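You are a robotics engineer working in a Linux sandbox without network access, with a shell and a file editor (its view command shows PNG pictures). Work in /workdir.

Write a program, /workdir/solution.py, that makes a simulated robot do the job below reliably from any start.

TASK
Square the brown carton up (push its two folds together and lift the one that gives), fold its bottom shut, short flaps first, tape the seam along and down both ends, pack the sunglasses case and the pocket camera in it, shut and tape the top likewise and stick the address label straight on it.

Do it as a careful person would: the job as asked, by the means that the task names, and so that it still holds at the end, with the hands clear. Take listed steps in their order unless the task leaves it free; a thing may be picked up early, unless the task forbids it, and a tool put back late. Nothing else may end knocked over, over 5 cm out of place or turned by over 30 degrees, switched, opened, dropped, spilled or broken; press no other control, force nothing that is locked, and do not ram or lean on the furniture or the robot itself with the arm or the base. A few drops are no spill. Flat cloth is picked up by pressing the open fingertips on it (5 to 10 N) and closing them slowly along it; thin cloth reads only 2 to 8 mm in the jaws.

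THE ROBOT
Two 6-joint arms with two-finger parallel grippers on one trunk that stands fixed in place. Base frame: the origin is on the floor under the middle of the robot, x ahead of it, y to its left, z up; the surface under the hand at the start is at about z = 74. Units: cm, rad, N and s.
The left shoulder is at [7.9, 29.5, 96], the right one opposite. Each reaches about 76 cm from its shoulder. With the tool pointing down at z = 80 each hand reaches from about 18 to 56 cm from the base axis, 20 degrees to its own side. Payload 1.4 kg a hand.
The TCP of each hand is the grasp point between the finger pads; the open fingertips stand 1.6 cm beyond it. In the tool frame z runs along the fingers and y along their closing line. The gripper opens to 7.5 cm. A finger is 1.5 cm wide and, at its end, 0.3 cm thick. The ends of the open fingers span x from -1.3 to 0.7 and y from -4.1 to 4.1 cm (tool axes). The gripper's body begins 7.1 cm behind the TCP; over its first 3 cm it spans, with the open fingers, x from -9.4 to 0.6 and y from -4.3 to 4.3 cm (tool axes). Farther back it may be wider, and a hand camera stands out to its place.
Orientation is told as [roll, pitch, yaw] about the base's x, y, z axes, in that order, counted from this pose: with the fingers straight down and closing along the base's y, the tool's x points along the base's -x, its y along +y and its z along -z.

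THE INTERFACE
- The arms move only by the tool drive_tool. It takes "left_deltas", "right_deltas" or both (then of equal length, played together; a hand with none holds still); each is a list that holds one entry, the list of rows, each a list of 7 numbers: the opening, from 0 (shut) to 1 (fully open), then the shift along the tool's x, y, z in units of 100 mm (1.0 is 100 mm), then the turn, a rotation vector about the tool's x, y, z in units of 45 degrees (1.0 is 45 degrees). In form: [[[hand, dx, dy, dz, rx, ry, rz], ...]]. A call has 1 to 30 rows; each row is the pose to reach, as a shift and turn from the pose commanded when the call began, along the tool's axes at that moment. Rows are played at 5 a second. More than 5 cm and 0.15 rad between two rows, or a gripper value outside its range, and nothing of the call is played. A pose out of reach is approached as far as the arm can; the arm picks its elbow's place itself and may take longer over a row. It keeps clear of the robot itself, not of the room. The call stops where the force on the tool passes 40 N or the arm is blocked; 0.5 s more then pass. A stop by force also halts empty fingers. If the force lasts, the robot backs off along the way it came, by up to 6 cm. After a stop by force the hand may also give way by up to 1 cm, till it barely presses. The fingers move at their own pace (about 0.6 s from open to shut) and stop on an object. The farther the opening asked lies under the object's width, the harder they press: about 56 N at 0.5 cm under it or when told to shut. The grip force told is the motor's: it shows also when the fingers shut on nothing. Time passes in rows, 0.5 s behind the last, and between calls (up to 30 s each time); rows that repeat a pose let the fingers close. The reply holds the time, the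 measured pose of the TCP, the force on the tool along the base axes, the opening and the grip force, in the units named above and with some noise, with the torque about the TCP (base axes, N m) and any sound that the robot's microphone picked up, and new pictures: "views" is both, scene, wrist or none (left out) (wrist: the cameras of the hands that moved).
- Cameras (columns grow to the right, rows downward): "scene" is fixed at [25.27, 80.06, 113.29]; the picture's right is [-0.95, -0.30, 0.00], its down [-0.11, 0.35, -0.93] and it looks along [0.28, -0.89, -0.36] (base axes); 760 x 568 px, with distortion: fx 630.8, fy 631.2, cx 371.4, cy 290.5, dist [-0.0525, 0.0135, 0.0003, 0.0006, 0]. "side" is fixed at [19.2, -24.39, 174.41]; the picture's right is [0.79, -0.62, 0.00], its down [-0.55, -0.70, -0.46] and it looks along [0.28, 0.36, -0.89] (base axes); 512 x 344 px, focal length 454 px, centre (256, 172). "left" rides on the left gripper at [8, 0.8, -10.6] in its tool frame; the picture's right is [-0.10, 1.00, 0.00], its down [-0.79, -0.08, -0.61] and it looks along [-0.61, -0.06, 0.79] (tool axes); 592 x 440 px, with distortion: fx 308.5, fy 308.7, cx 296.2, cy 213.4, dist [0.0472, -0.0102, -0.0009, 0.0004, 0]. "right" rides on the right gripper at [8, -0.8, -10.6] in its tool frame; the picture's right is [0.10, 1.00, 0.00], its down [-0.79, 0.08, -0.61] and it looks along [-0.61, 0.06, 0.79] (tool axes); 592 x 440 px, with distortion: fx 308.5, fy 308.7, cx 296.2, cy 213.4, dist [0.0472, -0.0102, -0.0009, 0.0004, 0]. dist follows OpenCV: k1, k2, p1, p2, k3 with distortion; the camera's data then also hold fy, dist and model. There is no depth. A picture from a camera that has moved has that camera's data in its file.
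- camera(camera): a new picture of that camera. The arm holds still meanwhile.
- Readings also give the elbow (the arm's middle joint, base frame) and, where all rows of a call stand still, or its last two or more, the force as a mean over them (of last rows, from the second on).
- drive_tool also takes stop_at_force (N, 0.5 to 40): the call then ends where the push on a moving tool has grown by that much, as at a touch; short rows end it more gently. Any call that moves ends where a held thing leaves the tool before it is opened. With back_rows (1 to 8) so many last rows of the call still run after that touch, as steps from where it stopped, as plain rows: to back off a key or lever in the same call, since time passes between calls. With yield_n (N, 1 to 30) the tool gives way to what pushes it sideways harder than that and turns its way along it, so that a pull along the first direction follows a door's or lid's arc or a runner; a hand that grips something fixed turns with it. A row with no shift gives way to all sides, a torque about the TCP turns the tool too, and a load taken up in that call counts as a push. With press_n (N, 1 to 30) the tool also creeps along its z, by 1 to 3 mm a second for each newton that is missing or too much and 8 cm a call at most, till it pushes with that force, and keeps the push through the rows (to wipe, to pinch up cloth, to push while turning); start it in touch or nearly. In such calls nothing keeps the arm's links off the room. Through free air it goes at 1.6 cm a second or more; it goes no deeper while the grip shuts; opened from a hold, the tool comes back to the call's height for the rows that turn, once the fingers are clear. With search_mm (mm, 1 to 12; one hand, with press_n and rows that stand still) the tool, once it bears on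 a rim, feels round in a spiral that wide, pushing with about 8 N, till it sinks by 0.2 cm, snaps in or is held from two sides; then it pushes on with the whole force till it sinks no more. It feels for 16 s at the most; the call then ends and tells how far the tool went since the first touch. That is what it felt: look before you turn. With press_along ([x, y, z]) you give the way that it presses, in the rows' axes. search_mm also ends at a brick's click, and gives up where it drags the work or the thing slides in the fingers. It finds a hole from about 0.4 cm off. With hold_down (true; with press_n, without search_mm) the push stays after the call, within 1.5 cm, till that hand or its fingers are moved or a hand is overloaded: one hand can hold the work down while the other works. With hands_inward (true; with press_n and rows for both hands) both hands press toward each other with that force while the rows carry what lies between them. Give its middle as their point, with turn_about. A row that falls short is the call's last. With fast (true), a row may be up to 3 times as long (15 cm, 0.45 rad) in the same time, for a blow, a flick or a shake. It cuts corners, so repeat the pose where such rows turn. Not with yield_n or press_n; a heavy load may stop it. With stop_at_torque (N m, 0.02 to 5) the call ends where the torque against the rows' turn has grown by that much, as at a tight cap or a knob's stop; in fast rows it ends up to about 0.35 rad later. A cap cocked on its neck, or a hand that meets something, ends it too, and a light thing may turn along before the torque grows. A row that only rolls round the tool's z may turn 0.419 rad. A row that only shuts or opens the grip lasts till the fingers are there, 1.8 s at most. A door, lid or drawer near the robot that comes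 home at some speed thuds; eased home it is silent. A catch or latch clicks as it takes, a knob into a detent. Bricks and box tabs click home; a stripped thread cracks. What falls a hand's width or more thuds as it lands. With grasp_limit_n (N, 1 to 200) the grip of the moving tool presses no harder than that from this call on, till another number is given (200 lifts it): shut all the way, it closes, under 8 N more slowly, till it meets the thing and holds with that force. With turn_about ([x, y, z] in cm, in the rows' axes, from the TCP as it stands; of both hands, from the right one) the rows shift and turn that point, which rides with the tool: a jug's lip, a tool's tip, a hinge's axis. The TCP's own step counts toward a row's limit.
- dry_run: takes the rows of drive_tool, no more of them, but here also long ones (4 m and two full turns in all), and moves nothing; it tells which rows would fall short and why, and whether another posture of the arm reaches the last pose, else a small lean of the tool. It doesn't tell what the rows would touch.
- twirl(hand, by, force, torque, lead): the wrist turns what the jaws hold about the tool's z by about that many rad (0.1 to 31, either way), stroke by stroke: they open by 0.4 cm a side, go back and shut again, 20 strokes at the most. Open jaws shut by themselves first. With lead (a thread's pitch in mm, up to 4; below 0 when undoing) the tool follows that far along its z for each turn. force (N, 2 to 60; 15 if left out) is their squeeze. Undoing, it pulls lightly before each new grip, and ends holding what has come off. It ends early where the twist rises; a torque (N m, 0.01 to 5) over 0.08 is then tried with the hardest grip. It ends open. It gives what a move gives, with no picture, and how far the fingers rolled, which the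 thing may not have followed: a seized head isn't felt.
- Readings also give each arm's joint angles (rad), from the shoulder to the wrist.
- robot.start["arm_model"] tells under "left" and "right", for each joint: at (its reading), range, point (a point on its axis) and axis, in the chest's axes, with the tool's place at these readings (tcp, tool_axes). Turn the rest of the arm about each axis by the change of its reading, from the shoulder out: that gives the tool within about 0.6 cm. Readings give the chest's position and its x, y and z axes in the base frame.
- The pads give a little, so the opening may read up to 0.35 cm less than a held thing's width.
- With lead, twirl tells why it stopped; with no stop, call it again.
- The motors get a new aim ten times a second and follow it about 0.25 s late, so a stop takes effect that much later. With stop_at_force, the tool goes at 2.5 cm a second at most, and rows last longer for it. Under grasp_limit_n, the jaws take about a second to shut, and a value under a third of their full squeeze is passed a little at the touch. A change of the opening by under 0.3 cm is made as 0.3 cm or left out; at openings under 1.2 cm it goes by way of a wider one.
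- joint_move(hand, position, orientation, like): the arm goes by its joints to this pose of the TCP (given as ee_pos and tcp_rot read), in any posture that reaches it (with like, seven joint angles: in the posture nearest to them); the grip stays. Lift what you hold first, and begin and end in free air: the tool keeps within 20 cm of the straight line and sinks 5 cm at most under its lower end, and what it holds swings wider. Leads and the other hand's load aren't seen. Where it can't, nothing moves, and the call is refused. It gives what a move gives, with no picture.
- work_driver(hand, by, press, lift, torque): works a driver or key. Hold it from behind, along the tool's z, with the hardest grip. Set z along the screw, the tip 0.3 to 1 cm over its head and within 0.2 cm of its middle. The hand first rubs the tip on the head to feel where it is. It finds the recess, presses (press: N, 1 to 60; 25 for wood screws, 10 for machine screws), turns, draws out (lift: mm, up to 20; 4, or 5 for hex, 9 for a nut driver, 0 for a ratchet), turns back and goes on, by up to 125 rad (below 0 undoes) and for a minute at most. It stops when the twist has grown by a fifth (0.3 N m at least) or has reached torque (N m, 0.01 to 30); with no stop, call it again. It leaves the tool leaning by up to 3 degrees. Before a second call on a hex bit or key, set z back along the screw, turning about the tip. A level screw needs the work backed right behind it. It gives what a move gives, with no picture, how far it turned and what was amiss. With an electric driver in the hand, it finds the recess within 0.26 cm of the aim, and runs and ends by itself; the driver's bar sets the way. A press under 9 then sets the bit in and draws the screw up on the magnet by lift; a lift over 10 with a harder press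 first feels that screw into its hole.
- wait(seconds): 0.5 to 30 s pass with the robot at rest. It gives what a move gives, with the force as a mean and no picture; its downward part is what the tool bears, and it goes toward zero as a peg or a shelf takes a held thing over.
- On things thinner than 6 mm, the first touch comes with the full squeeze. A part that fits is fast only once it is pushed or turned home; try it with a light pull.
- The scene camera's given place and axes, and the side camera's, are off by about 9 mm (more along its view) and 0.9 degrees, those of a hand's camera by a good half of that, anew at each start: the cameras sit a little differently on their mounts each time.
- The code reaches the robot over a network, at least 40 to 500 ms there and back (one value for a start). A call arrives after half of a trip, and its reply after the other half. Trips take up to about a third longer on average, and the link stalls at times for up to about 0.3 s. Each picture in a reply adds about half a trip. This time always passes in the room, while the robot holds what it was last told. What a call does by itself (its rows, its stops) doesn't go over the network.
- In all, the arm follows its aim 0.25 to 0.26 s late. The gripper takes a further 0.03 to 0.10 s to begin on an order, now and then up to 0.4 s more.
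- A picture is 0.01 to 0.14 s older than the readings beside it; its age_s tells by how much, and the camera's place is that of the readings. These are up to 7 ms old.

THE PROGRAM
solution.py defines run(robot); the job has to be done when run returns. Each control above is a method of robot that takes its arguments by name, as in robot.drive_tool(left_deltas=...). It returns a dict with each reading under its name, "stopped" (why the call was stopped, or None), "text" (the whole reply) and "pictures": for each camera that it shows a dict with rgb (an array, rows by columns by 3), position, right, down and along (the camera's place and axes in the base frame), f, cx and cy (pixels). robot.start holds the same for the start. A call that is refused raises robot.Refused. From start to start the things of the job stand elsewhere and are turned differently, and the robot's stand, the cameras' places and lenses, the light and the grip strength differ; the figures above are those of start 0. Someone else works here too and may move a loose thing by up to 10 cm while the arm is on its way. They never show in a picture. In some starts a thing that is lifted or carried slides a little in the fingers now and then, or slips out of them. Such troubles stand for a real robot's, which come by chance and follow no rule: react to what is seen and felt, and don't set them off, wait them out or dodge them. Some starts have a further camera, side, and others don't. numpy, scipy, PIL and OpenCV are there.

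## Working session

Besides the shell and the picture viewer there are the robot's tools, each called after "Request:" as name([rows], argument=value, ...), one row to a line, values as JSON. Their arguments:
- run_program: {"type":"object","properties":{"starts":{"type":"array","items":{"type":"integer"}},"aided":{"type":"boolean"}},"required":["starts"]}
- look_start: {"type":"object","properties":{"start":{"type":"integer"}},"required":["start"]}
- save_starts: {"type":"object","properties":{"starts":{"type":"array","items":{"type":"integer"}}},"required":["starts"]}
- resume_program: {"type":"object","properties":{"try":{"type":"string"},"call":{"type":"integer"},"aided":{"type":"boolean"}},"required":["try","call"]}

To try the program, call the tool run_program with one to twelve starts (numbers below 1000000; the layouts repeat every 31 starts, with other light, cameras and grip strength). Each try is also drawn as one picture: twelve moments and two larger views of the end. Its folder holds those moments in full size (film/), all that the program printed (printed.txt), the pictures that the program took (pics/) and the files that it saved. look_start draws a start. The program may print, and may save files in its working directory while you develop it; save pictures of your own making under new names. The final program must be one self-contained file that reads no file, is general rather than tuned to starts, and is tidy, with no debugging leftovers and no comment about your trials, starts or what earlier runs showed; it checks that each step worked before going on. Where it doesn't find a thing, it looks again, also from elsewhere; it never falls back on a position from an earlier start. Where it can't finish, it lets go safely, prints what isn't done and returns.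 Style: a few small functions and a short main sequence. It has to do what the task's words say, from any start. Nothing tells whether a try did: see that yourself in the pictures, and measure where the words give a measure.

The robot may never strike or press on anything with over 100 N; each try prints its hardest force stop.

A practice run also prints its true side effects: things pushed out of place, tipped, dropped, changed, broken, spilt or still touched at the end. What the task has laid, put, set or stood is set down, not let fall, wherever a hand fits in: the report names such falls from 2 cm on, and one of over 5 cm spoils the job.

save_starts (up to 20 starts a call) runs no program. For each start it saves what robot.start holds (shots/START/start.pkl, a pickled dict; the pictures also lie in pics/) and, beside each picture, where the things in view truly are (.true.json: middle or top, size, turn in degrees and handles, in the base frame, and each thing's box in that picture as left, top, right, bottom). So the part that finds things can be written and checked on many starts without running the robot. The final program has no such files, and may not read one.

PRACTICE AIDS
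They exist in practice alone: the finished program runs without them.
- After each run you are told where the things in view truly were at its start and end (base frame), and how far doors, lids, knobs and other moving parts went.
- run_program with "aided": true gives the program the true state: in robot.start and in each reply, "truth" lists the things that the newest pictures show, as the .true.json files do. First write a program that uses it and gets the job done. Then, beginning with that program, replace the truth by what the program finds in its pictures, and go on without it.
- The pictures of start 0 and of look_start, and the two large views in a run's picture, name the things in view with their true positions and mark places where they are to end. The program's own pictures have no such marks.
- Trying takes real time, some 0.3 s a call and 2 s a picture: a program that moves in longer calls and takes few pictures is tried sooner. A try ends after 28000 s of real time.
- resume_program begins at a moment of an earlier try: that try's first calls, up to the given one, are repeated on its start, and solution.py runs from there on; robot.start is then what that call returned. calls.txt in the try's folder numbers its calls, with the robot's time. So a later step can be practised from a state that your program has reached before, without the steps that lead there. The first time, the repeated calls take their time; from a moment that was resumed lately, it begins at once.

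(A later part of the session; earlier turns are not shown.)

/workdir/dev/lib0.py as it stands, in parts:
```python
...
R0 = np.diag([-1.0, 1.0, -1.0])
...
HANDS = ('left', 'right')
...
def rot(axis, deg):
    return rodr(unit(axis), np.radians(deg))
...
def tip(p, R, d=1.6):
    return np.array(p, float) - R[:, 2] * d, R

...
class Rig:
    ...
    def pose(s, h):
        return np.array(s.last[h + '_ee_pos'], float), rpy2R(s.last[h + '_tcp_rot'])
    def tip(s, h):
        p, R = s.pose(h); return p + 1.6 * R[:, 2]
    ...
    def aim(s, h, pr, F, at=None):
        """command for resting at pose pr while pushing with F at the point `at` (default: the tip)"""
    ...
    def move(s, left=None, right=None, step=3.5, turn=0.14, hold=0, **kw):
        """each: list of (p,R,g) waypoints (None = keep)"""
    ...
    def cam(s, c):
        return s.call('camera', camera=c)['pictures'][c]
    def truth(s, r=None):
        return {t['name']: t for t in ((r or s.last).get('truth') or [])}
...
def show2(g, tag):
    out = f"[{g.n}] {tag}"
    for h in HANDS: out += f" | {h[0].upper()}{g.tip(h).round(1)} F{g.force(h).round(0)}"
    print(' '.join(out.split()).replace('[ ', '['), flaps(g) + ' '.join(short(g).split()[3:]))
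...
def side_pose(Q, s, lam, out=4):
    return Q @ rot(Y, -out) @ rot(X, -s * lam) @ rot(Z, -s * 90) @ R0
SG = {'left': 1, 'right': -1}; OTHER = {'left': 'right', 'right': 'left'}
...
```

Request:
resume_program(try="027_start15", call=35, aided=true)

```text
start 15: the program ran to its end; ended at 140 s after 36 calls; force stops 0; side effects: none; picture: runs/028_start15/film.png
truly, at the start (base frame, cm): brown carton middle [42.8, 9.9, 74.2], turned -93.0 degrees; sunglasses case middle [49.8, -32.9, 77.1], turned -105.0 degrees; brown carton inside top [38.3, 10.2, 81.3], turned -93.0 degrees; pocket camera middle [41.8, -30.8, 76.9], turned -105.0 degrees; address label middle [61.2, -35.8, 82.7], turned -105.0 degrees; brown carton left bottom flap middle [34.7, 13.3, 74.8], turned to 0.0 degrees (shut 90.0, open 0.0); brown carton front bottom flap middle [34.1, 10.4, 74.2], turned to 0.0 degrees (shut 90.0, open 0.0); brown carton left wall middle [42.9, 12.9, 74.8], turned to 2.0 degrees (shut 90.0, open 0.0); brown carton back bottom flap middle [33.5, -3.6, 75.1], turned to 0.0 degrees (shut 90.0, open 0.0); brown carton back wall middle [42.1, -4.0, 75.1], turned to 178.0 degrees (shut 90.0, open 0.0); brown carton right bottom flap middle [33.7, -6.6, 74.4], turned to -0.0 degrees (shut 90.0, open 0.0); brown carton left top flap middle [51.2, 12.5, 74.8], turned to 0.0 degrees (shut 90.0, open 0.0); brown carton right wall middle [41.9, -7.1, 74.4], turned to 2.0 degrees (shut 90.0, open 0.0); brown carton front top flap middle [51.4, 9.5, 74.2], turned to 0.0 degrees (shut 90.0, open 0.0); brown carton back top flap middle [50.7, -4.5, 75.1], turned to 0.0 degrees (shut 90.0, open 0.0); blue tape gun middle [45.5, 31.2, 78.1],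 turned 4.0 degrees
truly, at the end (base frame, cm): brown carton middle [35.1, 1.7, 86.1], turned -92.0 degrees; sunglasses case middle [49.8, -32.9, 77.1], turned -105.0 degrees; brown carton inside top [42.3, 1.5, 90.6], turned -92.0 degrees; pocket camera middle [41.8, -30.8, 76.9], turned -105.0 degrees; address label middle [61.2, -35.8, 82.7], turned -105.0 degrees; brown carton front bottom flap middle [35.2, 1.7, 94.8], turned to 0.9 degrees (shut 90.0, open 0.0); brown carton left bottom flap middle [42.0, 8.7, 94.4], turned to 1.5 degrees (shut 90.0, open 0.0); brown carton right bottom flap middle [41.2, -11.5, 94.4], turned to 1.4 degrees (shut 90.0, open 0.0); brown carton back bottom flap middle [48.0, -4.5, 94.8], turned to 0.0 degrees (shut 90.0, open 0.0); brown carton left wall middle [42.0, 8.8, 86.1], turned to 65.8 degrees (shut 90.0, open 0.0); brown carton right wall middle [41.1, -11.5, 86.1], turned to 65.8 degrees (shut 90.0, open 0.0); brown carton back wall middle [48.0, -4.5, 86.1], turned to 114.2 degrees (shut 90.0, open 0.0); brown carton left top flap middle [42.1, 8.8, 77.9], turned to -0.8 degrees (shut 90.0, open 0.0); brown carton front top flap middle [35.2, 1.7, 77.5], turned to 1.6 degrees (shut 90.0, open 0.0); brown carton right top flap middle [41.1, -11.5, 77.9], turned to -0.0 degrees (shut 90.0, open 0.0); brown carton back top flap middle [48.1, -4.5, 77.5], turned to -0.6 degrees (shut 90.0, open 0.0)
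truly, parts that move: brown carton left bottom flap turns from 90 (shut) to 0 (open) degrees: 0 at the start, 0 to 7.7 on the way, 1.5 at the end; brown carton front bottom flap turns from 90 (shut) to 0 (open) degrees: 0 at the start, -3.4 to 0.9 on the way, 0.9 at the end; brown carton left wall turns from 90 (shut) to 0 (open) degrees: 2 at the start, 2 to 122.7 on the way, 65.8 at the end; brown carton back bottom flap turns from 90 (shut) to 0 (open) degrees: 0 at the start, 0 to 0 on the way, 0 at the end; brown carton back wall turns from 90 (shut) to 0 (open) degrees: 178 at the start, 57.3 to 178 on the way, 114.2 at the end; brown carton right bottom flap turns from 90 (shut) to 0 (open) degrees: -0 at the start, -0 to 10 on the way, 1.4 at the end; brown carton left top flap turns from 90 (shut) to 0 (open) degrees: 0 at the start, -0.8 to 1.3 on the way, -0.8 at the end; brown carton right wall turns from 90 (shut) to 0 (open) degrees: 2 at the start, 2 to 122.7 on the way, 65.8 at the end
```

```bash
cd /workdir && dev/o | cut -c1-220
```

```text
/workdir/runs/028_start15
[38] pinch | L[32.1 0.5 95.2] F[0. -0. 0.] | R[34.7 -18.6 99.7] F[1. 0. 0.] c[39.2 -3.6 86.2] yaw-91.0 tilt89 btf=1 fbf=-3 ltf=1 lw=82
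[40] hold | L[35.7 5.1 95. ] F[0. -0. 6.] | R[40.1 -11.6 97. ] F[-0. -0. 0.] c[42.8  1.  86.1] yaw-89.0 tilt90 btf=1 fbf=-3 ltf=1 lw=82
[41] a0 | L[35.7 5.1 95. ] F[-0. -0. 8.] | R[39.6 -8.1 97.1] F[-1. -2. -0.] c[42.8  1.1 86.2] yaw-89.0 tilt90 btf=1 fbf=-3 ltf=1 lw=83 rbf=4
[42] a20 | L[35.7 5.1 95. ] F[-1. 1. 8.] | R[39.8 -6.6 96.5] F[0. -2. 0.] c[42.8  3.1 86.2] yaw-89.0 tilt90 btf=1 fbf=-3 ltf=1 lw=99 rbf=9
[43] a40 | L[35.7 5.1 95. ] F[0. 0. 9.] | R[40.5 -5.2 95.2] F[-0. -3. -0.] c[42.   5.  86.2] yaw-89.0 tilt90 btf=1 fbf=-3 ltf=1 lw=116 rbf=9
[44] a60 | L[35.6 5.1 95. ] F[-1. -1. 8.] | R[41.4 -4.5 93.3] F[-0. -3. 2.] c[41.6  5.8 86.2] yaw-89.0 tilt90 btf=1 fbf=-2 ltf=1 lw=122 rbf=8
[45] a80 | L[35.6 5.1 95. ] F[-1. 0. 8.] | R[42.5 -4.3 91.6] F[-0. -3. 3.] c[41.6  5.8 86.1] yaw-89.0 tilt90 btf=1 fbf=-3 ftf=1 ltf=1 lw=122 rbf=10
[46] a100 | L[35.6 5.1 95. ] F[-0. -1. 10.] | R[43.2 -4.8 90.4] F[1. -3. 4.] c[41.6  5.8 86.1] yaw-89.0 tilt90 btf=1 fbf=-3 ftf=1 ltf=1 lw=122 rbf=10
[47] a115 | L[35.6 5.1 95. ] F[-0. -1. 8.] | R[43.5 -5. 90. ] F[2. -3. 7.] c[41.6  5.8 86.1] yaw-89.0 tilt90 btf=1 fbf=-3 ftf=1 ltf=1 lw=123 rbf=10
[48] a130 | L[35.6 5.1 95. ] F[-2. -1. 8.] | R[44. -5.6 89.4] F[1. -4. 8.] c[41.6  5.8 86.1] yaw-89.0 tilt90 btf=1 fbf=-3 ftf=1 ltf=1 lw=123 rbf=10
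[49] a140 | L[35.6 5.1 95. ] F[-2. 1. 9.] | R[44.2 -6.2 88.8] F[1. -2. 7.] c[41.6  5.8 86.1] yaw-89.0 tilt90 btf=1 fbf=-3 ftf=1 ltf=1 lw=122 rbf=10
[50] press | L[35.6 5.1 94.9] F[-1. -1. 8.] | R[44.1 -7.5 87.9] F[3. -2. 11.] c[41.6  5.8 86.1] yaw-89.0 tilt90 fbf=-3 ftf=1 ltf=1 lw=122 rbf=10
[51] free | L[35.4 5.1 94.9] F[0. -0. 8.] | R[42.9 -8.3 99.5] F[-0. -0. -1.] c[42.6  1.6 86.3] yaw-89.0 tilt89 fbf=-2 ltf=1 lw=87 rbf=1
[56] pinch | L[38.1 17.9 99.6] F[-0. 0. -0.] | R[35.5 -1.1 95.1] F[0. 0. 0.] c[42.6  1.2 86.2] yaw-92.0 tilt90 ltf=1 lw=86 rbf=1
[57] hold | L[39.3 15.7 97. ] F[-0. -0. -0.] | R[35.5 -1.3 94.9] F[0. -0. 6.] c[42.6  1.2 86.1] yaw-92.0 tilt90 ltf=1 lw=86 rbf=1
[58] a0 | L[39.6 11.8 97.2] F[-1. 1. -1.] | R[35.5 -1.3 94.9] F[1. 0. 6.] c[42.4  0.7 86.1] yaw-92.0 tilt90 lbf=1 ltf=1 lw=81 rbf=1
[59] a20 | L[39.6 10.2 96.7] F[0. 1. -0.] | R[35.5 -1.3 94.9] F[1. 0. 8.] c[41.8 -1.2 86.1] yaw-92.0 tilt90 lbf=7 ltf=1 lw=66 rbf=1
[60] a40 | L[40.7 9.2 95.5] F[0. 4. 0.] | R[35.5 -1.3 94.9] F[-1. -1. 8.] c[41.6 -1.7 86.1] yaw-92.0 tilt90 fbf=-1 lbf=7 ltf=1 lw=61 rbf=1
[61] a60 | L[41.5 8.6 94.6] F[-2. 6. 4.] | R[35.5 -1.4 94.9] F[-1. 1. 10.] c[41.7 -2.  86.1] yaw-93.0 tilt90 btf=1 fbf=-2 ftf=-1 lbf=8 ltf=1 lw=60 rbf=1
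[62] a80 | L[42.7 8. 91.7] F[-0. 3. 3.] | R[35.5 -1.5 94.9] F[-1. -0. 9.] c[40.7 -3.2 86.1] yaw-93.0 tilt90 fbf=-1 lbf=4 ltf=1 lw=48 rbf=1
[63] a100 | L[43.4 8.3 90.9] F[0. 5. 5.] | R[35.5 -1.5 94.9] F[0. -1. 6.] c[40.6 -3.2 86.1] yaw-93.0 tilt90 fbf=-1 lbf=4 ltf=1 lw=47 rbf=1
[64] a115 | L[43.7 8.7 90.1] F[1. 4. 8.] | R[35.4 -1.5 94.9] F[-2. 0. 8.] c[40.4 -3.4 86.1] yaw-93.0 tilt90 fbf=-1 ftf=1 lbf=4 ltf=1 lw=46 rbf=1
[65] a130 | L[44.2 9.1 89.6] F[3. 2. 9.] | R[35.4 -1.5 94.9] F[-2. 0. 7.] c[40.4 -3.4 86.1] yaw-93.0 tilt90 fbf=-1 ftf=1 lbf=4 ltf=1 lw=46 rbf=1
[66] a140 | L[44.6 9.6 89.1] F[3. 2. 8.] | R[35.4 -1.5 94.8] F[-1. -0. 9.] c[40.4 -3.4 86.1] yaw-93.0 tilt90 fbf=-1 ftf=1 lbf=4 ltf=1 lw=46 rbf=1
[67] press | L[43.2 11.5 87. ] F[2. 1. 8.] | R[35.2 -1.5 94.8] F[-1. -1. 10.] c[39.4 -3.9 86.1] yaw-92.0 tilt90 btf=-1 ftf=3 lbf=3 lw=38 rbf=1
[68] free | L[42.6 12.1 99.6] F[-1. 0. -1.] | R[35.1 -1.5 94.8] F[0. 0. 6.] c[41.4 -1.3 86.2] yaw-92.0 tilt90 btf=-1 fbf=1 ftf=3 lbf=2 ltf=-1 lw=66 rbf=1
```

```bash
cd /workdir
cat >> dev/lib0.py <<'E'
def ends(g):
    T = g.truth(); w = sorted((np.array([*T[k]['centre'][:2], 0.]) for k in ('brown carton left wall', 'brown carton right wall')), key=lambda p: -p[1])
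    return (w[0] + w[1]) / 2, rot(Z, np.degrees(np.arctan2(*(w[0] - w[1])[1::-1])) - 90)
def both_short(g, H, dx=(0, 0), views=None):
    c, Q = ends(g)
    def fold(a, r, F, off=0.6, lam=42):
        o = {}
        for h, s in SG.items():
            t = np.radians(a)
            d = np.array([0, -s * np.sin(t), np.cos(t)]); n = np.array([0, s * np.cos(t), np.sin(t)])
            p = c + Q @ (np.array([dx[s < 0], s * 10.0, H]) + r * d + off * n)
            o[h] = g.aim(h, tip(p, side_pose(Q, s, lam, 0)), Q @ (-F * n)) + (0.6,)
        return o
    seq = lambda L: {h: [w[h] for w in L] for h in HANDS}
    g.move(**fold(0, 5.5, 0, 4.5, 48), hold=1); show2(g, 'ready')
    for a, r in ((0, 5.5), (20, 5.5), (40, 5.5), (60, 5.2), (80, 5), (100, 4.8), (115, 4.8), (130, 4.8), (140, 4.8)):
        g.move(**fold(a, r, 2.5 + a / 50, 0.6, 48 - a / 10), step=1, views=views if a in (140,) else None); show2(g, f'a{a}')
    g.move(**fold(140, 4.8, 9, 0.6, 34), hold=4, step=0.8); show2(g, 'press')
    g.move(**seq([fold(100, 4.8, 0, 0.6, 34), fold(45, 4.8, 0, 2, 34), fold(10, 9, 0, 2, 34)]), hold=2, step=1.5); show2(g, 'free')
E
cat > dev/e7.py <<'E'
def run(robot):
    g = Rig(robot)
    both_short(g, 90.8, views='scene')
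    g.cam('side')
E
dev/mk e7.py 027 35 && dev/dry 027 35
```

```text
dry done 48
```

Request:
resume_program(try="027_start15", call=35, aided=true)

```text
start 15: the program ran to its end; ended at 93 s after 13 calls; force stops 0; side effects: none; picture: runs/029_start15/film.png
truly, at the start (base frame, cm): brown carton middle [42.8, 9.9, 74.2], turned -93.0 degrees; sunglasses case middle [49.8, -32.9, 77.1], turned -105.0 degrees; brown carton inside top [38.3, 10.2, 81.3], turned -93.0 degrees; pocket camera middle [41.8, -30.8, 76.9], turned -105.0 degrees; address label middle [61.2, -35.8, 82.7], turned -105.0 degrees; brown carton left bottom flap middle [34.7, 13.3, 74.8], turned to 0.0 degrees (shut 90.0, open 0.0); brown carton front bottom flap middle [34.1, 10.4, 74.2], turned to 0.0 degrees (shut 90.0, open 0.0); brown carton left wall middle [42.9, 12.9, 74.8], turned to 2.0 degrees (shut 90.0, open 0.0); brown carton back bottom flap middle [33.5, -3.6, 75.1], turned to 0.0 degrees (shut 90.0, open 0.0); brown carton back wall middle [42.1, -4.0, 75.1], turned to 178.0 degrees (shut 90.0, open 0.0); brown carton right bottom flap middle [33.7, -6.6, 74.4], turned to -0.0 degrees (shut 90.0, open 0.0); brown carton left top flap middle [51.2, 12.5, 74.8], turned to 0.0 degrees (shut 90.0, open 0.0); brown carton right wall middle [41.9, -7.1, 74.4], turned to 2.0 degrees (shut 90.0, open 0.0); brown carton front top flap middle [51.4, 9.5, 74.2], turned to 0.0 degrees (shut 90.0, open 0.0); brown carton back top flap middle [50.7, -4.5, 75.1], turned to 0.0 degrees (shut 90.0, open 0.0); blue tape gun middle [45.5, 31.2, 78.1], turned 4.0 degrees
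truly, at the end (base frame, cm): brown carton middle [33.1, -5.7, 86.1], turned -27.0 degrees; sunglasses case middle [49.8, -32.9, 77.1], turned -105.0 degrees; brown carton inside top [36.3, 0.8, 90.6], turned -27.0 degrees; pocket camera middle [41.8, -30.8, 76.9], turned -105.0 degrees; address label middle [61.2, -35.8, 82.7], turned -105.0 degrees; brown carton back bottom flap middle [45.7, 1.1, 94.8], turned to 0.0 degrees (shut 90.0, open 0.0); brown carton left bottom flap middle [30.4, 2.3, 94.4], turned to 1.4 degrees (shut 90.0, open 0.0); brown carton front bottom flap middle [33.1, -5.6, 94.8], turned to 0.2 degrees (shut 90.0, open 0.0); brown carton right bottom flap middle [48.3, -6.8, 94.4], turned to 1.4 degrees (shut 90.0, open 0.0); brown carton back wall middle [45.7, 1.1, 86.1], turned to 126.0 degrees (shut 90.0, open 0.0); brown carton left wall middle [30.3, 2.4, 86.1], turned to 54.0 degrees (shut 90.0, open 0.0); brown carton right wall middle [48.4, -6.9, 86.1], turned to 54.0 degrees (shut 90.0, open 0.0); brown carton back top flap middle [45.7, 1.1, 77.5], turned to 0.0 degrees (shut 90.0, open 0.0); brown carton left top flap middle [30.4, 2.3, 77.9], turned to 1.2 degrees (shut 90.0, open 0.0); brown carton front top flap middle [33.1, -5.7, 77.5], turned to -0.1 degrees (shut 90.0, open 0.0); brown carton right top flap middle [48.4, -6.9, 77.9], turned to 0.0 degrees (shut 90.0, open 0.0)
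truly, parts that move: brown carton left bottom flap turns from 90 (shut) to 0 (open) degrees: 0 at the start, 0 to 7 on the way, 1.4 at the end; brown carton front bottom flap turns from 90 (shut) to 0 (open) degrees: 0 at the start, -1.6 to 0.2 on the way, 0.2 at the end; brown carton left wall turns from 90 (shut) to 0 (open) degrees: 2 at the start, 2 to 84.4 on the way, 54 at the end; brown carton back bottom flap turns from 90 (shut) to 0 (open) degrees: 0 at the start, -4.3 to 0 on the way, 0 at the end; brown carton back wall turns from 90 (shut) to 0 (open) degrees: 178 at the start, 95.6 to 178 on the way, 126 at the end; brown carton right bottom flap turns from 90 (shut) to 0 (open) degrees: -0 at the start, -0 to 6.5 on the way, 1.4 at the end; brown carton left top flap turns from 90 (shut) to 0 (open) degrees: 0 at the start, 0 to 1.3 on the way, 1.2 at the end; brown carton right wall turns from 90 (shut) to 0 (open) degrees: 2 at the start, 2 to 84.4 on the way, 54 at the end
```

```bash
cd /workdir && dev/o | cut -c1-220
```

```text
/workdir/runs/029_start15
[36] ready | L[39.6 10.9 96.1] F[3. 0. 0.] | R[38.6 -18.2 96.2] F[2. -0. 0.] c[39.1 -3.7 86.1] yaw-92.0 tilt90 btf=1 ltf=1 lw=82
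[37] a0 | L[39.2 6.4 96.7] F[-0. 2. 0.] | R[38.8 -13.7 96.5] F[-2. -0. -0.] c[38.6 -3.8 86.1] yaw-86.0 tilt90 btf=1 lbf=3 ltf=1 lw=82 rbf=3
[38] a20 | L[39.1 4.8 96.2] F[-2. 3. -2.] | R[38.6 -12.3 96. ] F[-0. -2. -0.] c[38.4 -4.  86.1] yaw-65.0 tilt90 bbf=-1 btf=1 fbf=-2 lbf=7 ltf=1 lw=61 rbf=6
[39] a40 | L[38.6 3. 95.3] F[-4. 3. 0.] | R[38.9 -10.6 95.2] F[1. -2. -1.] c[36.2 -3.9 86.1] yaw-44.0 tilt90 bbf=-1 btf=1 fbf=-1 lbf=1 ltf=1 lw=45 rbf=4
[40] a60 | L[38.4 1.7 95.1] F[-2. 2. 4.] | R[38.6 -9.9 93.3] F[0. -2. 0.] c[36.4 -4.  86.1] yaw-40.0 tilt90 bbf=-1 btf=-1 fbf=-1 lbf=1 ltf=1 lw=34 rbf=3
[41] a80 | L[38.5 1.3 94.4] F[-1. 2. 9.] | R[38.6 -9.9 91.5] F[0. -2. 2.] c[36.6 -4.2 86.1] yaw-39.0 tilt90 bbf=-2 btf=-2 fbf=-1 lbf=1 ltf=1 lw=31 rbf=4
[42] a100 | L[38.6 1.2 93.5] F[0. 4. 16.] | R[38.6 -10.2 89.9] F[-1. -1. 3.] c[36.8 -4.2 86.1] yaw-38.0 tilt90 bbf=-4 btf=-2 lbf=2 ltf=1 lw=30 rbf=6
[43] a115 | L[38.1 3.4 88.3] F[-1. 2. 3.] | R[38.6 -10.8 89. ] F[-1. -1. 2.] c[37.2 -4.2 86.1] yaw-33.0 tilt90 bbf=-2 fbf=-2 ftf=-1 lbf=3 ltf=1 lw=30 rbf=4
[44] a130 | L[38.5 4.2 87.7] F[-2. 2. 5.] | R[38.7 -11.3 87.9] F[2. -2. 7.] c[37.6 -3.9 86.1] yaw-29.0 tilt90 bbf=-2 fbf=-2 ftf=-1 lbf=3 ltf=1 lw=28 rbf=4
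[45] a140 | L[38.5 4.4 87.5] F[-1. 3. 7.] | R[38.8 -11.5 87.7] F[-2. -2. 6.] c[37.6 -3.9 86.1] yaw-29.0 tilt90 bbf=-2 fbf=-2 ftf=-1 lbf=3 ltf=1 lw=28 rbf=4
[46] press | L[38. 7.4 85. ] F[0. -0. 2.] | R[38.2 -13. 86.8] F[1. -0. 7.] c[37.6 -3.8 86.1] yaw-29.0 tilt90 bbf=-1 fbf=-2 ftf=-1 lbf=2 ltf=1 lw=31 rbf=2
[47] free | L[39.5 6.7 99.7] F[-1. -0. -1.] | R[38.7 -14.1 99.6] F[-1. 0. -1.] c[39.4 -2.2 86.1] yaw-27.0 tilt90 lbf=1 ltf=1 lw=54 rbf=1
```

```bash
cd /workdir
cat >> dev/lib0.py <<'E'
def prebend(g, H, top=60, gam=20, views=None):
    T = g.truth(); w = max((np.array([*T[k]['centre'][:2], 0.]) for k in ('brown carton left wall', 'brown carton right wall')), key=lambda p: p[1])
    c, Q = ends(g)
    def P(a, r, lean=None):
        return tip(w + H * Z + Q @ rot(X, a) @ [-1.5, 0, r], Q @ rot(X, a if lean is None else lean) @ rot(Y, -gam) @ R0)
    g.move(left=(g.pose('left')[0] + [-3, 12, 8], None), right=[(g.pose('right')[0] + [-2, 0, 14], None, 0.6), P(0, 11, 20)]); 
    g.move(right=P(0, 4.5, 15), step=2, hold=1); show2(g, 'over')
    g.move(right=P(12, 4.5, 15) + (0,), hold=3, grasp_limit_n=20); show2(g, 'pinch')
    for a in (30, 45, top):
        g.move(right=P(a, 4.5), hold=1, views=views if a == top else None); show2(g, f'a{a}')
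    g.move(right=P(35, 4.5)); g.move(right=(None, None, 0.4), hold=2); g.move(right=P(33, 11)); show2(g, 'free')
E
cat > dev/e7.py <<'E'
def run(robot):
    g = Rig(robot)
    prebend(g, 90.8, views='scene')
    c, Q = ends(g)
    g.move(right=tip(c + Q @ [0, -14, 102], side_pose(Q, -1, 45, 0)))
    both_short(g, 90.8, views='scene')
    g.cam('side')
E
dev/mk e7.py 027 35 && dev/dry 027 35
```

```text
call 36 left UNREACHABLE 3.23 [37.8 22.3 97.9] [-0.08  0.64  1.25  1.54  0.84 -0.27]
call 46 left UNREACHABLE 1.95 [37.9 21.5 97.8] [-0.05  0.61  1.27  1.54  0.84 -0.35]
dry done 58
```

```bash
cd /workdir && sed -i "s/g.move(left=(g.pose('left')\[0\] + \[-3, 12, 8\], None), right/g.move(left=tip(c + Q @ [0, 20, 97], side_pose(Q, 1, 45, 10)), right/" dev/lib0.py && dev/mk e7.py 027 35 && dev/dry 027 35
```

```text
dry done 58
```

Request:
resume_program(try="027_start15", call=35, aided=true)

```text
start 15: the program ran to its end; ended at 112 s after 23 calls; force stops 0; side effects: none; picture: runs/030_start15/film.png
truly, at the start (base frame, cm): brown carton middle [42.8, 9.9, 74.2], turned -93.0 degrees; sunglasses case middle [49.8, -32.9, 77.1], turned -105.0 degrees; brown carton inside top [38.3, 10.2, 81.3], turned -93.0 degrees; pocket camera middle [41.8, -30.8, 76.9], turned -105.0 degrees; address label middle [61.2, -35.8, 82.7], turned -105.0 degrees; brown carton left bottom flap middle [34.7, 13.3, 74.8], turned to 0.0 degrees (shut 90.0, open 0.0); brown carton front bottom flap middle [34.1, 10.4, 74.2], turned to 0.0 degrees (shut 90.0, open 0.0); brown carton left wall middle [42.9, 12.9, 74.8], turned to 2.0 degrees (shut 90.0, open 0.0); brown carton back bottom flap middle [33.5, -3.6, 75.1], turned to 0.0 degrees (shut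 90.0, open 0.0); brown carton back wall middle [42.1, -4.0, 75.1], turned to 178.0 degrees (shut 90.0, open 0.0); brown carton right bottom flap middle [33.7, -6.6, 74.4], turned to -0.0 degrees (shut 90.0, open 0.0); brown carton left top flap middle [51.2, 12.5, 74.8], turned to 0.0 degrees (shut 90.0, open 0.0); brown carton right wall middle [41.9, -7.1, 74.4], turned to 2.0 degrees (shut 90.0, open 0.0); brown carton front top flap middle [51.4, 9.5, 74.2], turned to 0.0 degrees (shut 90.0, open 0.0); brown carton back top flap middle [50.7, -4.5, 75.1], turned to 0.0 degrees (shut 90.0, open 0.0); blue tape gun middle [45.5, 31.2, 78.1], turned 4.0 degrees
truly, at the end (base frame, cm): brown carton middle [32.6, 6.8, 86.1], turned -82.0 degrees; sunglasses case middle [49.8, -32.9, 77.1], turned -105.0 degrees; brown carton inside top [39.7, 7.7, 90.6], turned -82.0 degrees; pocket camera middle [41.8, -30.8, 76.9], turned -105.0 degrees; address label middle [61.2, -35.8, 82.7], turned -105.0 degrees; brown carton front bottom flap middle [32.5, 6.8, 94.8], turned to -1.5 degrees (shut 90.0, open 0.0); brown carton back bottom flap middle [46.9, 7.9, 94.8], turned to 0.0 degrees (shut 90.0, open 0.0); brown carton right bottom flap middle [41.1, -2.6, 94.4], turned to 1.4 degrees (shut 90.0, open 0.0); brown carton left bottom flap middle [38.7, 14.6, 93.0], turned to 53.1 degrees (shut 90.0, open 0.0); brown carton back wall middle [46.9, 7.9, 86.1], turned to 93.2 degrees (shut 90.0, open 0.0); brown carton right wall middle [41.1, -2.7, 86.1], turned to 86.8 degrees (shut 90.0, open 0.0); brown carton left wall middle [38.5, 17.5, 86.1], turned to 86.8 degrees (shut 90.0, open 0.0); brown carton front top flap middle [32.6, 6.8, 77.5], turned to 0.1 degrees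 (shut 90.0, open 0.0); brown carton back top flap middle [46.9, 7.9, 77.5], turned to 1.1 degrees (shut 90.0, open 0.0); brown carton right top flap middle [41.1, -2.7, 77.9], turned to -0.0 degrees (shut 90.0, open 0.0); brown carton left top flap middle [38.5, 17.4, 77.9], turned to 1.2 degrees (shut 90.0, open 0.0)
truly, parts that move: brown carton left bottom flap turns from 90 (shut) to 0 (open) degrees: 0 at the start, 0 to 102.5 on the way, 53.1 at the end; brown carton front bottom flap turns from 90 (shut) to 0 (open) degrees: 0 at the start, -4 to 0.1 on the way, -1.5 at the end; brown carton left wall turns from 90 (shut) to 0 (open) degrees: 2 at the start, 2 to 87.2 on the way, 86.8 at the end; brown carton back bottom flap turns from 90 (shut) to 0 (open) degrees: 0 at the start, 0 to 0 on the way, 0 at the end; brown carton back wall turns from 90 (shut) to 0 (open) degrees: 178 at the start, 92.8 to 178 on the way, 93.2 at the end; brown carton right bottom flap turns from 90 (shut) to 0 (open) degrees: -0 at the start, -0 to 11.5 on the way, 1.4 at the end; brown carton left top flap turns from 90 (shut) to 0 (open) degrees: 0 at the start, 0 to 1.3 on the way, 1.2 at the end; brown carton right wall turns from 90 (shut) to 0 (open) degrees: 2 at the start, 2 to 87.2 on the way, 86.8 at the end
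```

```bash
cd /workdir && dev/o | cut -c1-220
```

```text
/workdir/runs/030_start15
[37] over | L[39.9 16.2 96.8] F[1. -1. 0.] | R[38. 6.5 95.6] F[-3. -4. -2.] c[39.1 -3.7 86.1] yaw-92.0 tilt90 btf=1 ltf=1 lw=82
[38] pinch | L[39.9 16.2 96.8] F[1. -0. 0.] | R[37.9 5.8 95.2] F[0. 1. 0.] c[39.1 -4.9 86.1] yaw-90.0 tilt90 btf=1 lbf=5 ltf=1 lw=82
[39] a30 | L[39.9 16.2 96.8] F[0. -0. 1.] | R[38.2 4.6 95. ] F[1. 1. 2.] c[39.5 -4.3 86.3] yaw-91.0 tilt90 btf=1 lbf=28 ltf=1 lw=84
[40] a45 | L[39.9 16.2 96.8] F[0. -0. -0.] | R[38.4 3.7 94.4] F[-1. 1. 1.] c[39.6 -4.4 86.4] yaw-91.0 tilt90 btf=1 lbf=43 ltf=1 lw=86
[41] a60 | L[39.9 16.2 96.8] F[1. -1. 0.] | R[38.4 2.9 93.8] F[0. -0. 2.] c[39.7 -4.5 86.4] yaw-92.0 tilt90 btf=1 fbf=-1 lbf=58 ltf=1 lw=86
[44] free | L[39.9 16.2 96.8] F[1. -0. 0.] | R[37.7 0.7 99.7] F[0. 0. -0.] c[39.4 -4.7 86.1] yaw-91.0 tilt90 btf=1 fbf=-1 lbf=28 ltf=1 lw=85
[46] ready | L[39.3 10. 96.1] F[-1. 1. -0.] | R[39.2 -19.1 96.5] F[1. -0. 0.] c[39.4 -4.7 86.1] yaw-91.0 tilt90 btf=1 fbf=-1 lbf=28 ltf=1 lw=85
[47] a0 | L[39.3 5. 96.9] F[2. 1. 0.] | R[39.2 -14.6 96.5] F[2. -0. 2.] c[39.6 -4.3 86.1] yaw-89.0 tilt90 btf=1 fbf=-1 lbf=28 ltf=1 lw=85
[48] a20 | L[39.1 3.5 96.3] F[-3. 3. -1.] | R[39.1 -12.9 96.1] F[-0. -3. 0.] c[40.2 -3.2 86.1] yaw-86.0 tilt90 btf=1 fbf=-1 lbf=34 ltf=1 lw=84 rbf=4
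[49] a40 | L[39.1 2.4 95.3] F[-1. 4. 2.] | R[39.1 -12.2 95. ] F[-0. -4. 2.] c[40.2 -3.  86.1] yaw-86.0 tilt90 btf=1 fbf=-3 lbf=47 ltf=1 lw=84 rbf=12
[50] a60 | L[39.2 2. 94. ] F[1. 4. 5.] | R[38.8 -12.2 92.8] F[1. -5. 1.] c[40.3 -2.4 86.1] yaw-86.0 tilt90 btf=1 fbf=-4 lbf=62 ltf=1 lw=85 rbf=11
[51] a80 | L[39.3 1.8 91.9] F[1. 2. 4.] | R[38.6 -11.9 91. ] F[-0. -4. 0.] c[39.8 -1.8 86.1] yaw-91.0 tilt90 btf=1 fbf=-2 lbf=84 ltf=1 lw=87 rbf=6
[52] a100 | L[39. 1.6 90. ] F[-2. 0. 2.] | R[38.7 -11.3 89.7] F[0. 0. 1.] c[39.9  0.1 86.1] yaw-91.0 tilt90 btf=1 fbf=-2 lbf=92 ltf=1 lw=87 rbf=1
[53] a115 | L[39.1 1.9 88.5] F[2. -1. 2.] | R[38.9 -11.6 88.5] F[1. -1. 4.] c[39.9  0.3 86.1] yaw-90.0 tilt90 btf=1 fbf=-2 lbf=102 ltf=1 lw=87 rbf=6
[54] a130 | L[38.6 3.5 86.6] F[-1. 0. 1.] | R[38.3 -12.8 86.6] F[0. 0. 1.] c[40.1  4.7 86.1] yaw-84.0 tilt90 btf=1 fbf=-2 lbf=63 ltf=1 lw=87 rbf=1
[55] a140 | L[38.8 4.2 86.2] F[0. -2. 2.] | R[38.3 -13.5 86.1] F[-1. 0. -0.] c[40.2  5.4 86.1] yaw-84.0 tilt90 btf=1 fbf=-2 lbf=65 ltf=1 lw=87 rbf=1
[56] press | L[38.1 6.4 84.9] F[-0. -0. 1.] | R[37.6 -15.4 85. ] F[-0. 0. 0.] c[39.8  7.4 86.1] yaw-82.0 tilt90 btf=1 fbf=-2 lbf=73 ltf=1 lw=87 rbf=1
[57] free | L[39.5 5.7 99.5] F[0. -1. -1.] | R[39.1 -15.1 99.6] F[-0. 0. -1.] c[39.8  7.4 86.1] yaw-82.0 tilt90 btf=1 fbf=-2 lbf=53 ltf=1 lw=87 rbf=1
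```

```bash
cd /workdir
python3 - <<'E'
s=open('/workdir/dev/lib0.py').read()
i=s.index('def prebend')
s=s[:i]+'''def prebend(g, h, H, top=62, gam=20, views=None):
    s = -SG[h]; o = OTHER[h]
    T = g.truth(); w = max((np.array([*T[k]['centre'][:2], 0.]) for k in ('brown carton left wall', 'brown carton right wall')), key=lambda p: s * p[1])
    c, Q = ends(g)
    def P(a, r, lean=None):
        return tip(w + H * Z + Q @ rot(X, s * a) @ [-1.5, 0, r], Q @ rot(X, s * (a if lean is None else lean)) @ rot(Y, -gam) @ R0)
    g.move(**{o: tip(c + Q @ [0, s * 20, H + 10], side_pose(Q, s, 45, 10)), h: [tip(c + Q @ [-2, -s * 12, H + 11], P(0, 11, 30)[1]) + (0.6,)]})
    g.move(**{h: P(0, 11, 20)})
    g.move(**{h: P(0, 4.5, 15)}, step=2, hold=1); show2(g, 'over')
    g.move(**{h: P(12, 4.5, 15) + (0,)}, hold=3, grasp_limit_n=20)
    g.move(**{h: [P(a, 4.5) for a in (30, 45, top)]}, hold=1, views=views); show2(g, 'bent')
    g.move(**{h: P(35, 4.5)}); g.move(**{h: (None, None, 0.4)}, hold=2); g.move(**{h: P(33, 11)}); show2(g, 'free')
def both_long(g, H, views=None):
    c, Q = ends(g)
    def fold(a, r, F, off=0.6):
        o = {}
        for h, s in SG.items():
            t = np.radians(a)
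            d = np.array([-s * np.sin(t), 0, np.cos(t)]); n = np.array([s * np.cos(t), 0, np.sin(t)])
            p = c + Q @ (np.array([s * 7.0, s * np.interp(a, (30, 70), (0, 2.5)), H]) + r * d + off * n)
            o[h] = g.aim(h, tip(p, side_pose(Q, s, 48 if s > 0 else 40, 8 if s > 0 else 30)), Q @ (-F * n)) + (0,)
        return o
    seq = lambda L: {h: [w[h] for w in L] for h in HANDS}
    g.move(**fold(0, 10, 0, 3.5)); g.move(**fold(0, 5.5, 0, 3.5), hold=1); show2(g, 'ready')
    for a in (0, 20, 40, 60, 75, 90, 100):
        g.move(**fold(a, 5.3, 2.5 + a / 25), step=1, views=views if a in (100,) else None); show2(g, f'a{a}')
    g.move(**fold(105, 5.3, 12), hold=4, step=0.8); show2(g, 'press')
    g.move(**seq([fold(70, 5.3, 0), fold(40, 6, 0, 2)]), hold=2, step=1.5); show2(g, 'free')
'''
open('/workdir/dev/lib0.py','w').write(s)
E
cat > dev/e7.py <<'E'
def run(robot):
    g = Rig(robot)
    prebend(g, 'left', 90.8)
    c, Q = ends(g)
    g.move(left=tip(c + Q @ [0, 14, 102], side_pose(Q, 1, 45, 0)))
    both_short(g, 90.8)
    both_long(g, 91.2, views='scene')
    g.cam('side')
E
dev/mk e7.py 030 44 && dev/dry 030 44
```

```text
call 46 left UNREACHABLE 0.67 [ 37.2 -14.4 103.2] [0.91 1.02 0.12 1.5  1.64 0.95]
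call 47 left UNREACHABLE 0.25 [ 37.2 -14.4 101.6] [0.92 0.99 0.24 1.43 1.65 0.94]
dry done 77
```

```bash
cd /workdir && sed -i "s/top=62, gam=20/top=62, gam=28/; s/g.move(\*\*{h: P(0, 11, 20)})/g.move(**{h: P(0, 10, 25)})/" dev/lib0.py && dev/mk e7.py 030 44 && dev/dry 030 44
```

```text
dry done 77
```

Request:
resume_program(try="030_start15", call=44, aided=true)

```text
start 15: the program ran to its end; ended at 149 s after 33 calls; force stops 0; side effects: none; picture: runs/031_start15/film.png
truly, at the start (base frame, cm): brown carton middle [42.8, 9.9, 74.2], turned -93.0 degrees; sunglasses case middle [49.8, -32.9, 77.1], turned -105.0 degrees; brown carton inside top [38.3, 10.2, 81.3], turned -93.0 degrees; pocket camera middle [41.8, -30.8, 76.9], turned -105.0 degrees; address label middle [61.2, -35.8, 82.7], turned -105.0 degrees; brown carton left bottom flap middle [34.7, 13.3, 74.8], turned to 0.0 degrees (shut 90.0, open 0.0); brown carton front bottom flap middle [34.1, 10.4, 74.2], turned to 0.0 degrees (shut 90.0, open 0.0); brown carton left wall middle [42.9, 12.9, 74.8], turned to 2.0 degrees (shut 90.0, open 0.0); brown carton back bottom flap middle [33.5, -3.6, 75.1], turned to 0.0 degrees (shut 90.0, open 0.0); brown carton back wall middle [42.1, -4.0, 75.1], turned to 178.0 degrees (shut 90.0, open 0.0); brown carton right bottom flap middle [33.7, -6.6, 74.4], turned to -0.0 degrees (shut 90.0, open 0.0); brown carton left top flap middle [51.2, 12.5, 74.8], turned to 0.0 degrees (shut 90.0, open 0.0); brown carton right wall middle [41.9, -7.1, 74.4], turned to 2.0 degrees (shut 90.0, open 0.0); brown carton front top flap middle [51.4, 9.5, 74.2], turned to 0.0 degrees (shut 90.0, open 0.0); brown carton back top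 flap middle [50.7, -4.5, 75.1], turned to 0.0 degrees (shut 90.0, open 0.0); blue tape gun middle [45.5, 31.2, 78.1], turned 4.0 degrees
truly, at the end (base frame, cm): brown carton middle [29.0, -6.2, 86.1], turned -68.0 degrees; sunglasses case middle [49.8, -32.9, 77.1], turned -105.0 degrees; brown carton inside top [35.6, -3.4, 90.6], turned -68.0 degrees; pocket camera middle [41.8, -30.8, 76.9], turned -105.0 degrees; address label middle [61.2, -35.8, 82.7], turned -105.0 degrees; brown carton back bottom flap middle [41.3, -1.7, 94.5], turned to 21.2 degrees (shut 90.0, open 0.0); brown carton front bottom flap middle [31.6, -5.1, 93.4], turned to 51.9 degrees (shut 90.0, open 0.0); brown carton right bottom flap middle [38.4, -9.8, 91.0], turned to 87.3 degrees (shut 90.0, open 0.0); brown carton left bottom flap middle [33.1, 2.4, 90.9], turned to 88.5 degrees (shut 90.0, open 0.0); brown carton back wall middle [42.5, -1.2, 86.1], turned to 92.3 degrees (shut 90.0, open 0.0); brown carton right wall middle [39.6, -13.1, 86.1], turned to 87.7 degrees (shut 90.0, open 0.0); brown carton left wall middle [31.9, 5.7, 86.1], turned to 87.7 degrees (shut 90.0, open 0.0); brown carton front top flap middle [29.1, -6.2, 77.5], turned to 1.2 degrees (shut 90.0, open 0.0); brown carton back top flap middle [42.5, -1.2, 77.5], turned to -0.4 degrees (shut 90.0, open 0.0); brown carton right top flap middle [39.6, -13.1, 77.9], turned to -0.0 degrees (shut 90.0, open 0.0); brown carton left top flap middle [31.9, 5.7, 77.9], turned to 1.2 degrees (shut 90.0, open 0.0)
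truly, parts that move: brown carton left bottom flap turns from 90 (shut) to 0 (open) degrees: 0 at the start, 0 to 146 on the way, 88.5 at the end; brown carton front bottom flap turns from 90 (shut) to 0 (open) degrees: 0 at the start, -1.8 to 90.3 on the way, 51.9 at the end; brown carton left wall turns from 90 (shut) to 0 (open) degrees: 2 at the start, 2 to 91.5 on the way, 87.7 at the end; brown carton back bottom flap turns from 90 (shut) to 0 (open) degrees: 0 at the start, -1.6 to 42.7 on the way, 21.2 at the end; brown carton back wall turns from 90 (shut) to 0 (open) degrees: 178 at the start, 88.5 to 178 on the way, 92.3 at the end; brown carton right bottom flap turns from 90 (shut) to 0 (open) degrees: -0 at the start, -0 to 145.9 on the way, 87.3 at the end; brown carton left top flap turns from 90 (shut) to 0 (open) degrees: 0 at the start, 0 to 1.3 on the way, 1.2 at the end; brown carton right wall turns from 90 (shut) to 0 (open) degrees: 2 at the start, 2 to 91.5 on the way, 87.7 at the end
```

```bash
cd /workdir && dev/o | cut -c1-220
```

```text
/workdir/runs/031_start15
[47] over | L[37.8 -14.8 95.6] F[0. 1. 0.] | R[39.1 -24.6 100.8] F[-0. 1. -0.] c[39.4 -4.7 86.1] yaw-91.0 tilt90 btf=1 fbf=-1 lbf=28 ltf=1 lw=85
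[49] bent | L[37.9 -11.1 93.6] F[0. -1. 2.] | R[39.1 -24.6 100.8] F[-1. 1. -2.] c[38.8 -4.6 86.6] yaw-86.0 tilt90 bbf=-1 btf=1 fbf=-1 lbf=27 ltf=1 lw=86 rbf=59
[52] free | L[37.8 -9. 99.6] F[-1. 1. -3.] | R[39.1 -24.6 100.8] F[-1. 0. -1.] c[38.9 -4.3 86.1] yaw-86.0 tilt90 bbf=-1 btf=1 fbf=-1 lbf=27 ltf=1 lw=86 rbf=28
[54] ready | L[37.8 10.2 96.2] F[1. 0. 0.] | R[39.7 -19. 96.3] F[-1. 0. -0.] c[38.9 -4.3 86.1] yaw-86.0 tilt90 bbf=-1 btf=1 fbf=-1 lbf=27 ltf=1 lw=86 rbf=28
[55] a0 | L[38.1 5.5 97. ] F[1. 0. 1.] | R[39.6 -14.1 96.6] F[-0. -0. -1.] c[38.9 -4.3 86.1] yaw-86.0 tilt90 bbf=-1 btf=1 fbf=-1 lbf=27 ltf=1 lw=86 rbf=28
[56] a20 | L[38.1 3.6 96.4] F[-1. 1. -2.] | R[39.2 -12.1 96.2] F[1. -0. 0.] c[38.9 -4.3 86.1] yaw-86.0 tilt90 bbf=-1 btf=1 fbf=-1 lbf=27 ltf=1 lw=86 rbf=28
[57] a40 | L[38. 2.2 95.5] F[-3. 2. -1.] | R[39.3 -10.9 95.5] F[1. -1. 2.] c[38.9 -4.4 86.1] yaw-86.0 tilt90 bbf=-1 btf=1 fbf=-1 lbf=40 ltf=1 lw=86 rbf=37
[58] a60 | L[38. 1.1 94.2] F[-0. 1. 4.] | R[39.3 -9.6 94.4] F[-0. 0. 4.] c[38.9 -4.4 86.1] yaw-86.0 tilt90 bbf=-1 btf=1 fbf=-1 lbf=56 ltf=1 lw=86 rbf=53
[59] a80 | L[38.1 0.5 93. ] F[-1. 0. 4.] | R[39.3 -9. 93.1] F[-0. 1. 5.] c[39.  -4.4 86.1] yaw-86.0 tilt90 bbf=-2 btf=1 fbf=-2 lbf=71 ltf=1 lw=87 rbf=70
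[60] a100 | L[38.4 0.6 90.6] F[-1. 0. 5.] | R[39.4 -9.3 90.7] F[-3. -0. 4.] c[39.  -4.4 86.1] yaw-86.0 tilt90 bbf=-2 btf=1 fbf=-2 lbf=98 ltf=1 lw=87 rbf=101
[61] a115 | L[38.5 1.5 89.2] F[2. -2. 4.] | R[39.3 -9.9 89.3] F[2. 1. 4.] c[39.  -4.4 86.1] yaw-86.0 tilt90 bbf=-2 btf=1 fbf=-2 lbf=119 ltf=1 lw=87 rbf=121
[62] a130 | L[38.3 2.3 87.8] F[0. -1. 3.] | R[39.2 -10.7 88. ] F[0. 3. 1.] c[39.  -4.4 86.1] yaw-86.0 tilt90 bbf=-2 btf=1 fbf=-2 lbf=140 ltf=1 lw=87 rbf=140
[63] a140 | L[38.3 2.6 87.4] F[-1. -3. 6.] | R[39.3 -11. 87.7] F[-2. 3. 2.] c[39.  -4.4 86.1] yaw-86.0 tilt90 bbf=-2 btf=2 fbf=-2 lbf=146 ltf=1 lw=87 rbf=146
[64] press | L[38.2 2.8 87.3] F[0. -6. 7.] | R[39.3 -11.2 87.6] F[-1. 6. 8.] c[39.  -4.4 86.1] yaw-86.0 tilt90 bbf=-2 btf=2 fbf=-2 ftf=-1 lbf=146 ltf=1 lw=87 rbf=146
[65] free | L[38.1 6.1 99.5] F[-0. -0. -1.] | R[39.6 -14.6 100. ] F[-2. -0. -1.] c[38.6 -4.3 86.1] yaw-87.0 tilt90 bbf=-2 btf=1 fbf=-2 lbf=90 ltf=1 lw=87 rbf=92
[67] ready | L[49. -3.7 96.6] F[2. 1. 0.] | R[28. -4.8 96.9] F[1. 1. 2.] c[38.6 -4.3 86.1] yaw-87.0 tilt90 bbf=-2 btf=1 fbf=-2 lbf=90 ltf=1 lw=87 rbf=92
[68] a0 | L[46. -3.7 96.3] F[-1. 2. -1.] | R[31.2 -4.9 96.8] F[-3. -1. 0.] c[38.  -4.4 86.1] yaw-85.0 tilt90 bbf=7 btf=1 fbf=5 lbf=90 ltf=1 lw=87 rbf=92
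[69] a20 | L[45.1 -3.4 96.2] F[4. 2. 1.] | R[32.4 -4.8 96.7] F[-7. -4. 2.] c[38.4 -4.  86.1] yaw-83.0 tilt90 bbf=16 btf=1 fbf=13 ftf=-1 lbf=90 ltf=1 lw=87 rbf=92
[70] a40 | L[44.1 -3.2 95.7] F[9. -1. 2.] | R[33.7 -4.6 96.3] F[-7. -2. 5.] c[38.8 -3.8 86.1] yaw-81.0 tilt90 bbf=28 btf=1 fbf=26 ftf=-2 lbf=88 ltf=1 lw=87 rbf=88
[71] a60 | L[43.2 -2.6 95.5] F[4. -1. 4.] | R[34.9 -5. 95. ] F[-5. 1. 5.] c[38.3 -3.8 86.1] yaw-79.0 tilt90 bbf=30 fbf=50 lbf=87 ltf=1 lw=90 rbf=87
[72] a75 | L[43. -2.5 95.2] F[4. -1. 7.] | R[35.5 -5.2 93.9] F[-3. 2. 6.] c[38.2 -3.9 86.1] yaw-79.0 tilt90 bbf=33 fbf=67 ftf=1 lbf=88 ltf=1 lw=91 rbf=89
[73] a90 | L[43. -2.3 94.3] F[3. -2. 8.] | R[36.3 -5.9 92.3] F[-3. 1. 7.] c[38.  -4.  86.1] yaw-79.0 tilt90 bbf=37 btf=-3 fbf=90 ftf=3 lbf=90 ltf=1 lw=92 rbf=90
[74] a100 | L[43.5 -2.2 94. ] F[4. -2. 8.] | R[36.6 -5.8 92.3] F[-3. -0. 12.] c[38.4 -3.9 86.1] yaw-79.0 tilt90 bbf=39 fbf=90 lbf=90 ltf=1 lw=92 rbf=90
[75] press | L[44.2 -1.6 92.6] F[2. -2. 12.] | R[36.2 -5.8 91.7] F[-1. -2. 18.] c[38.3 -3.9 86.1] yaw-79.0 tilt90 bbf=43 fbf=90 lbf=90 ltf=1 lw=92 rbf=90
[76] free | L[43.3 -3.2 97.2] F[-2. 1. -1.] | R[34. -5.3 96.8] F[0. -0. -1.] c[35.8 -3.7 86.1] yaw-68.0 tilt90 bbf=21 fbf=52 ftf=1 lbf=88 ltf=1 lw=88 rbf=87
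```

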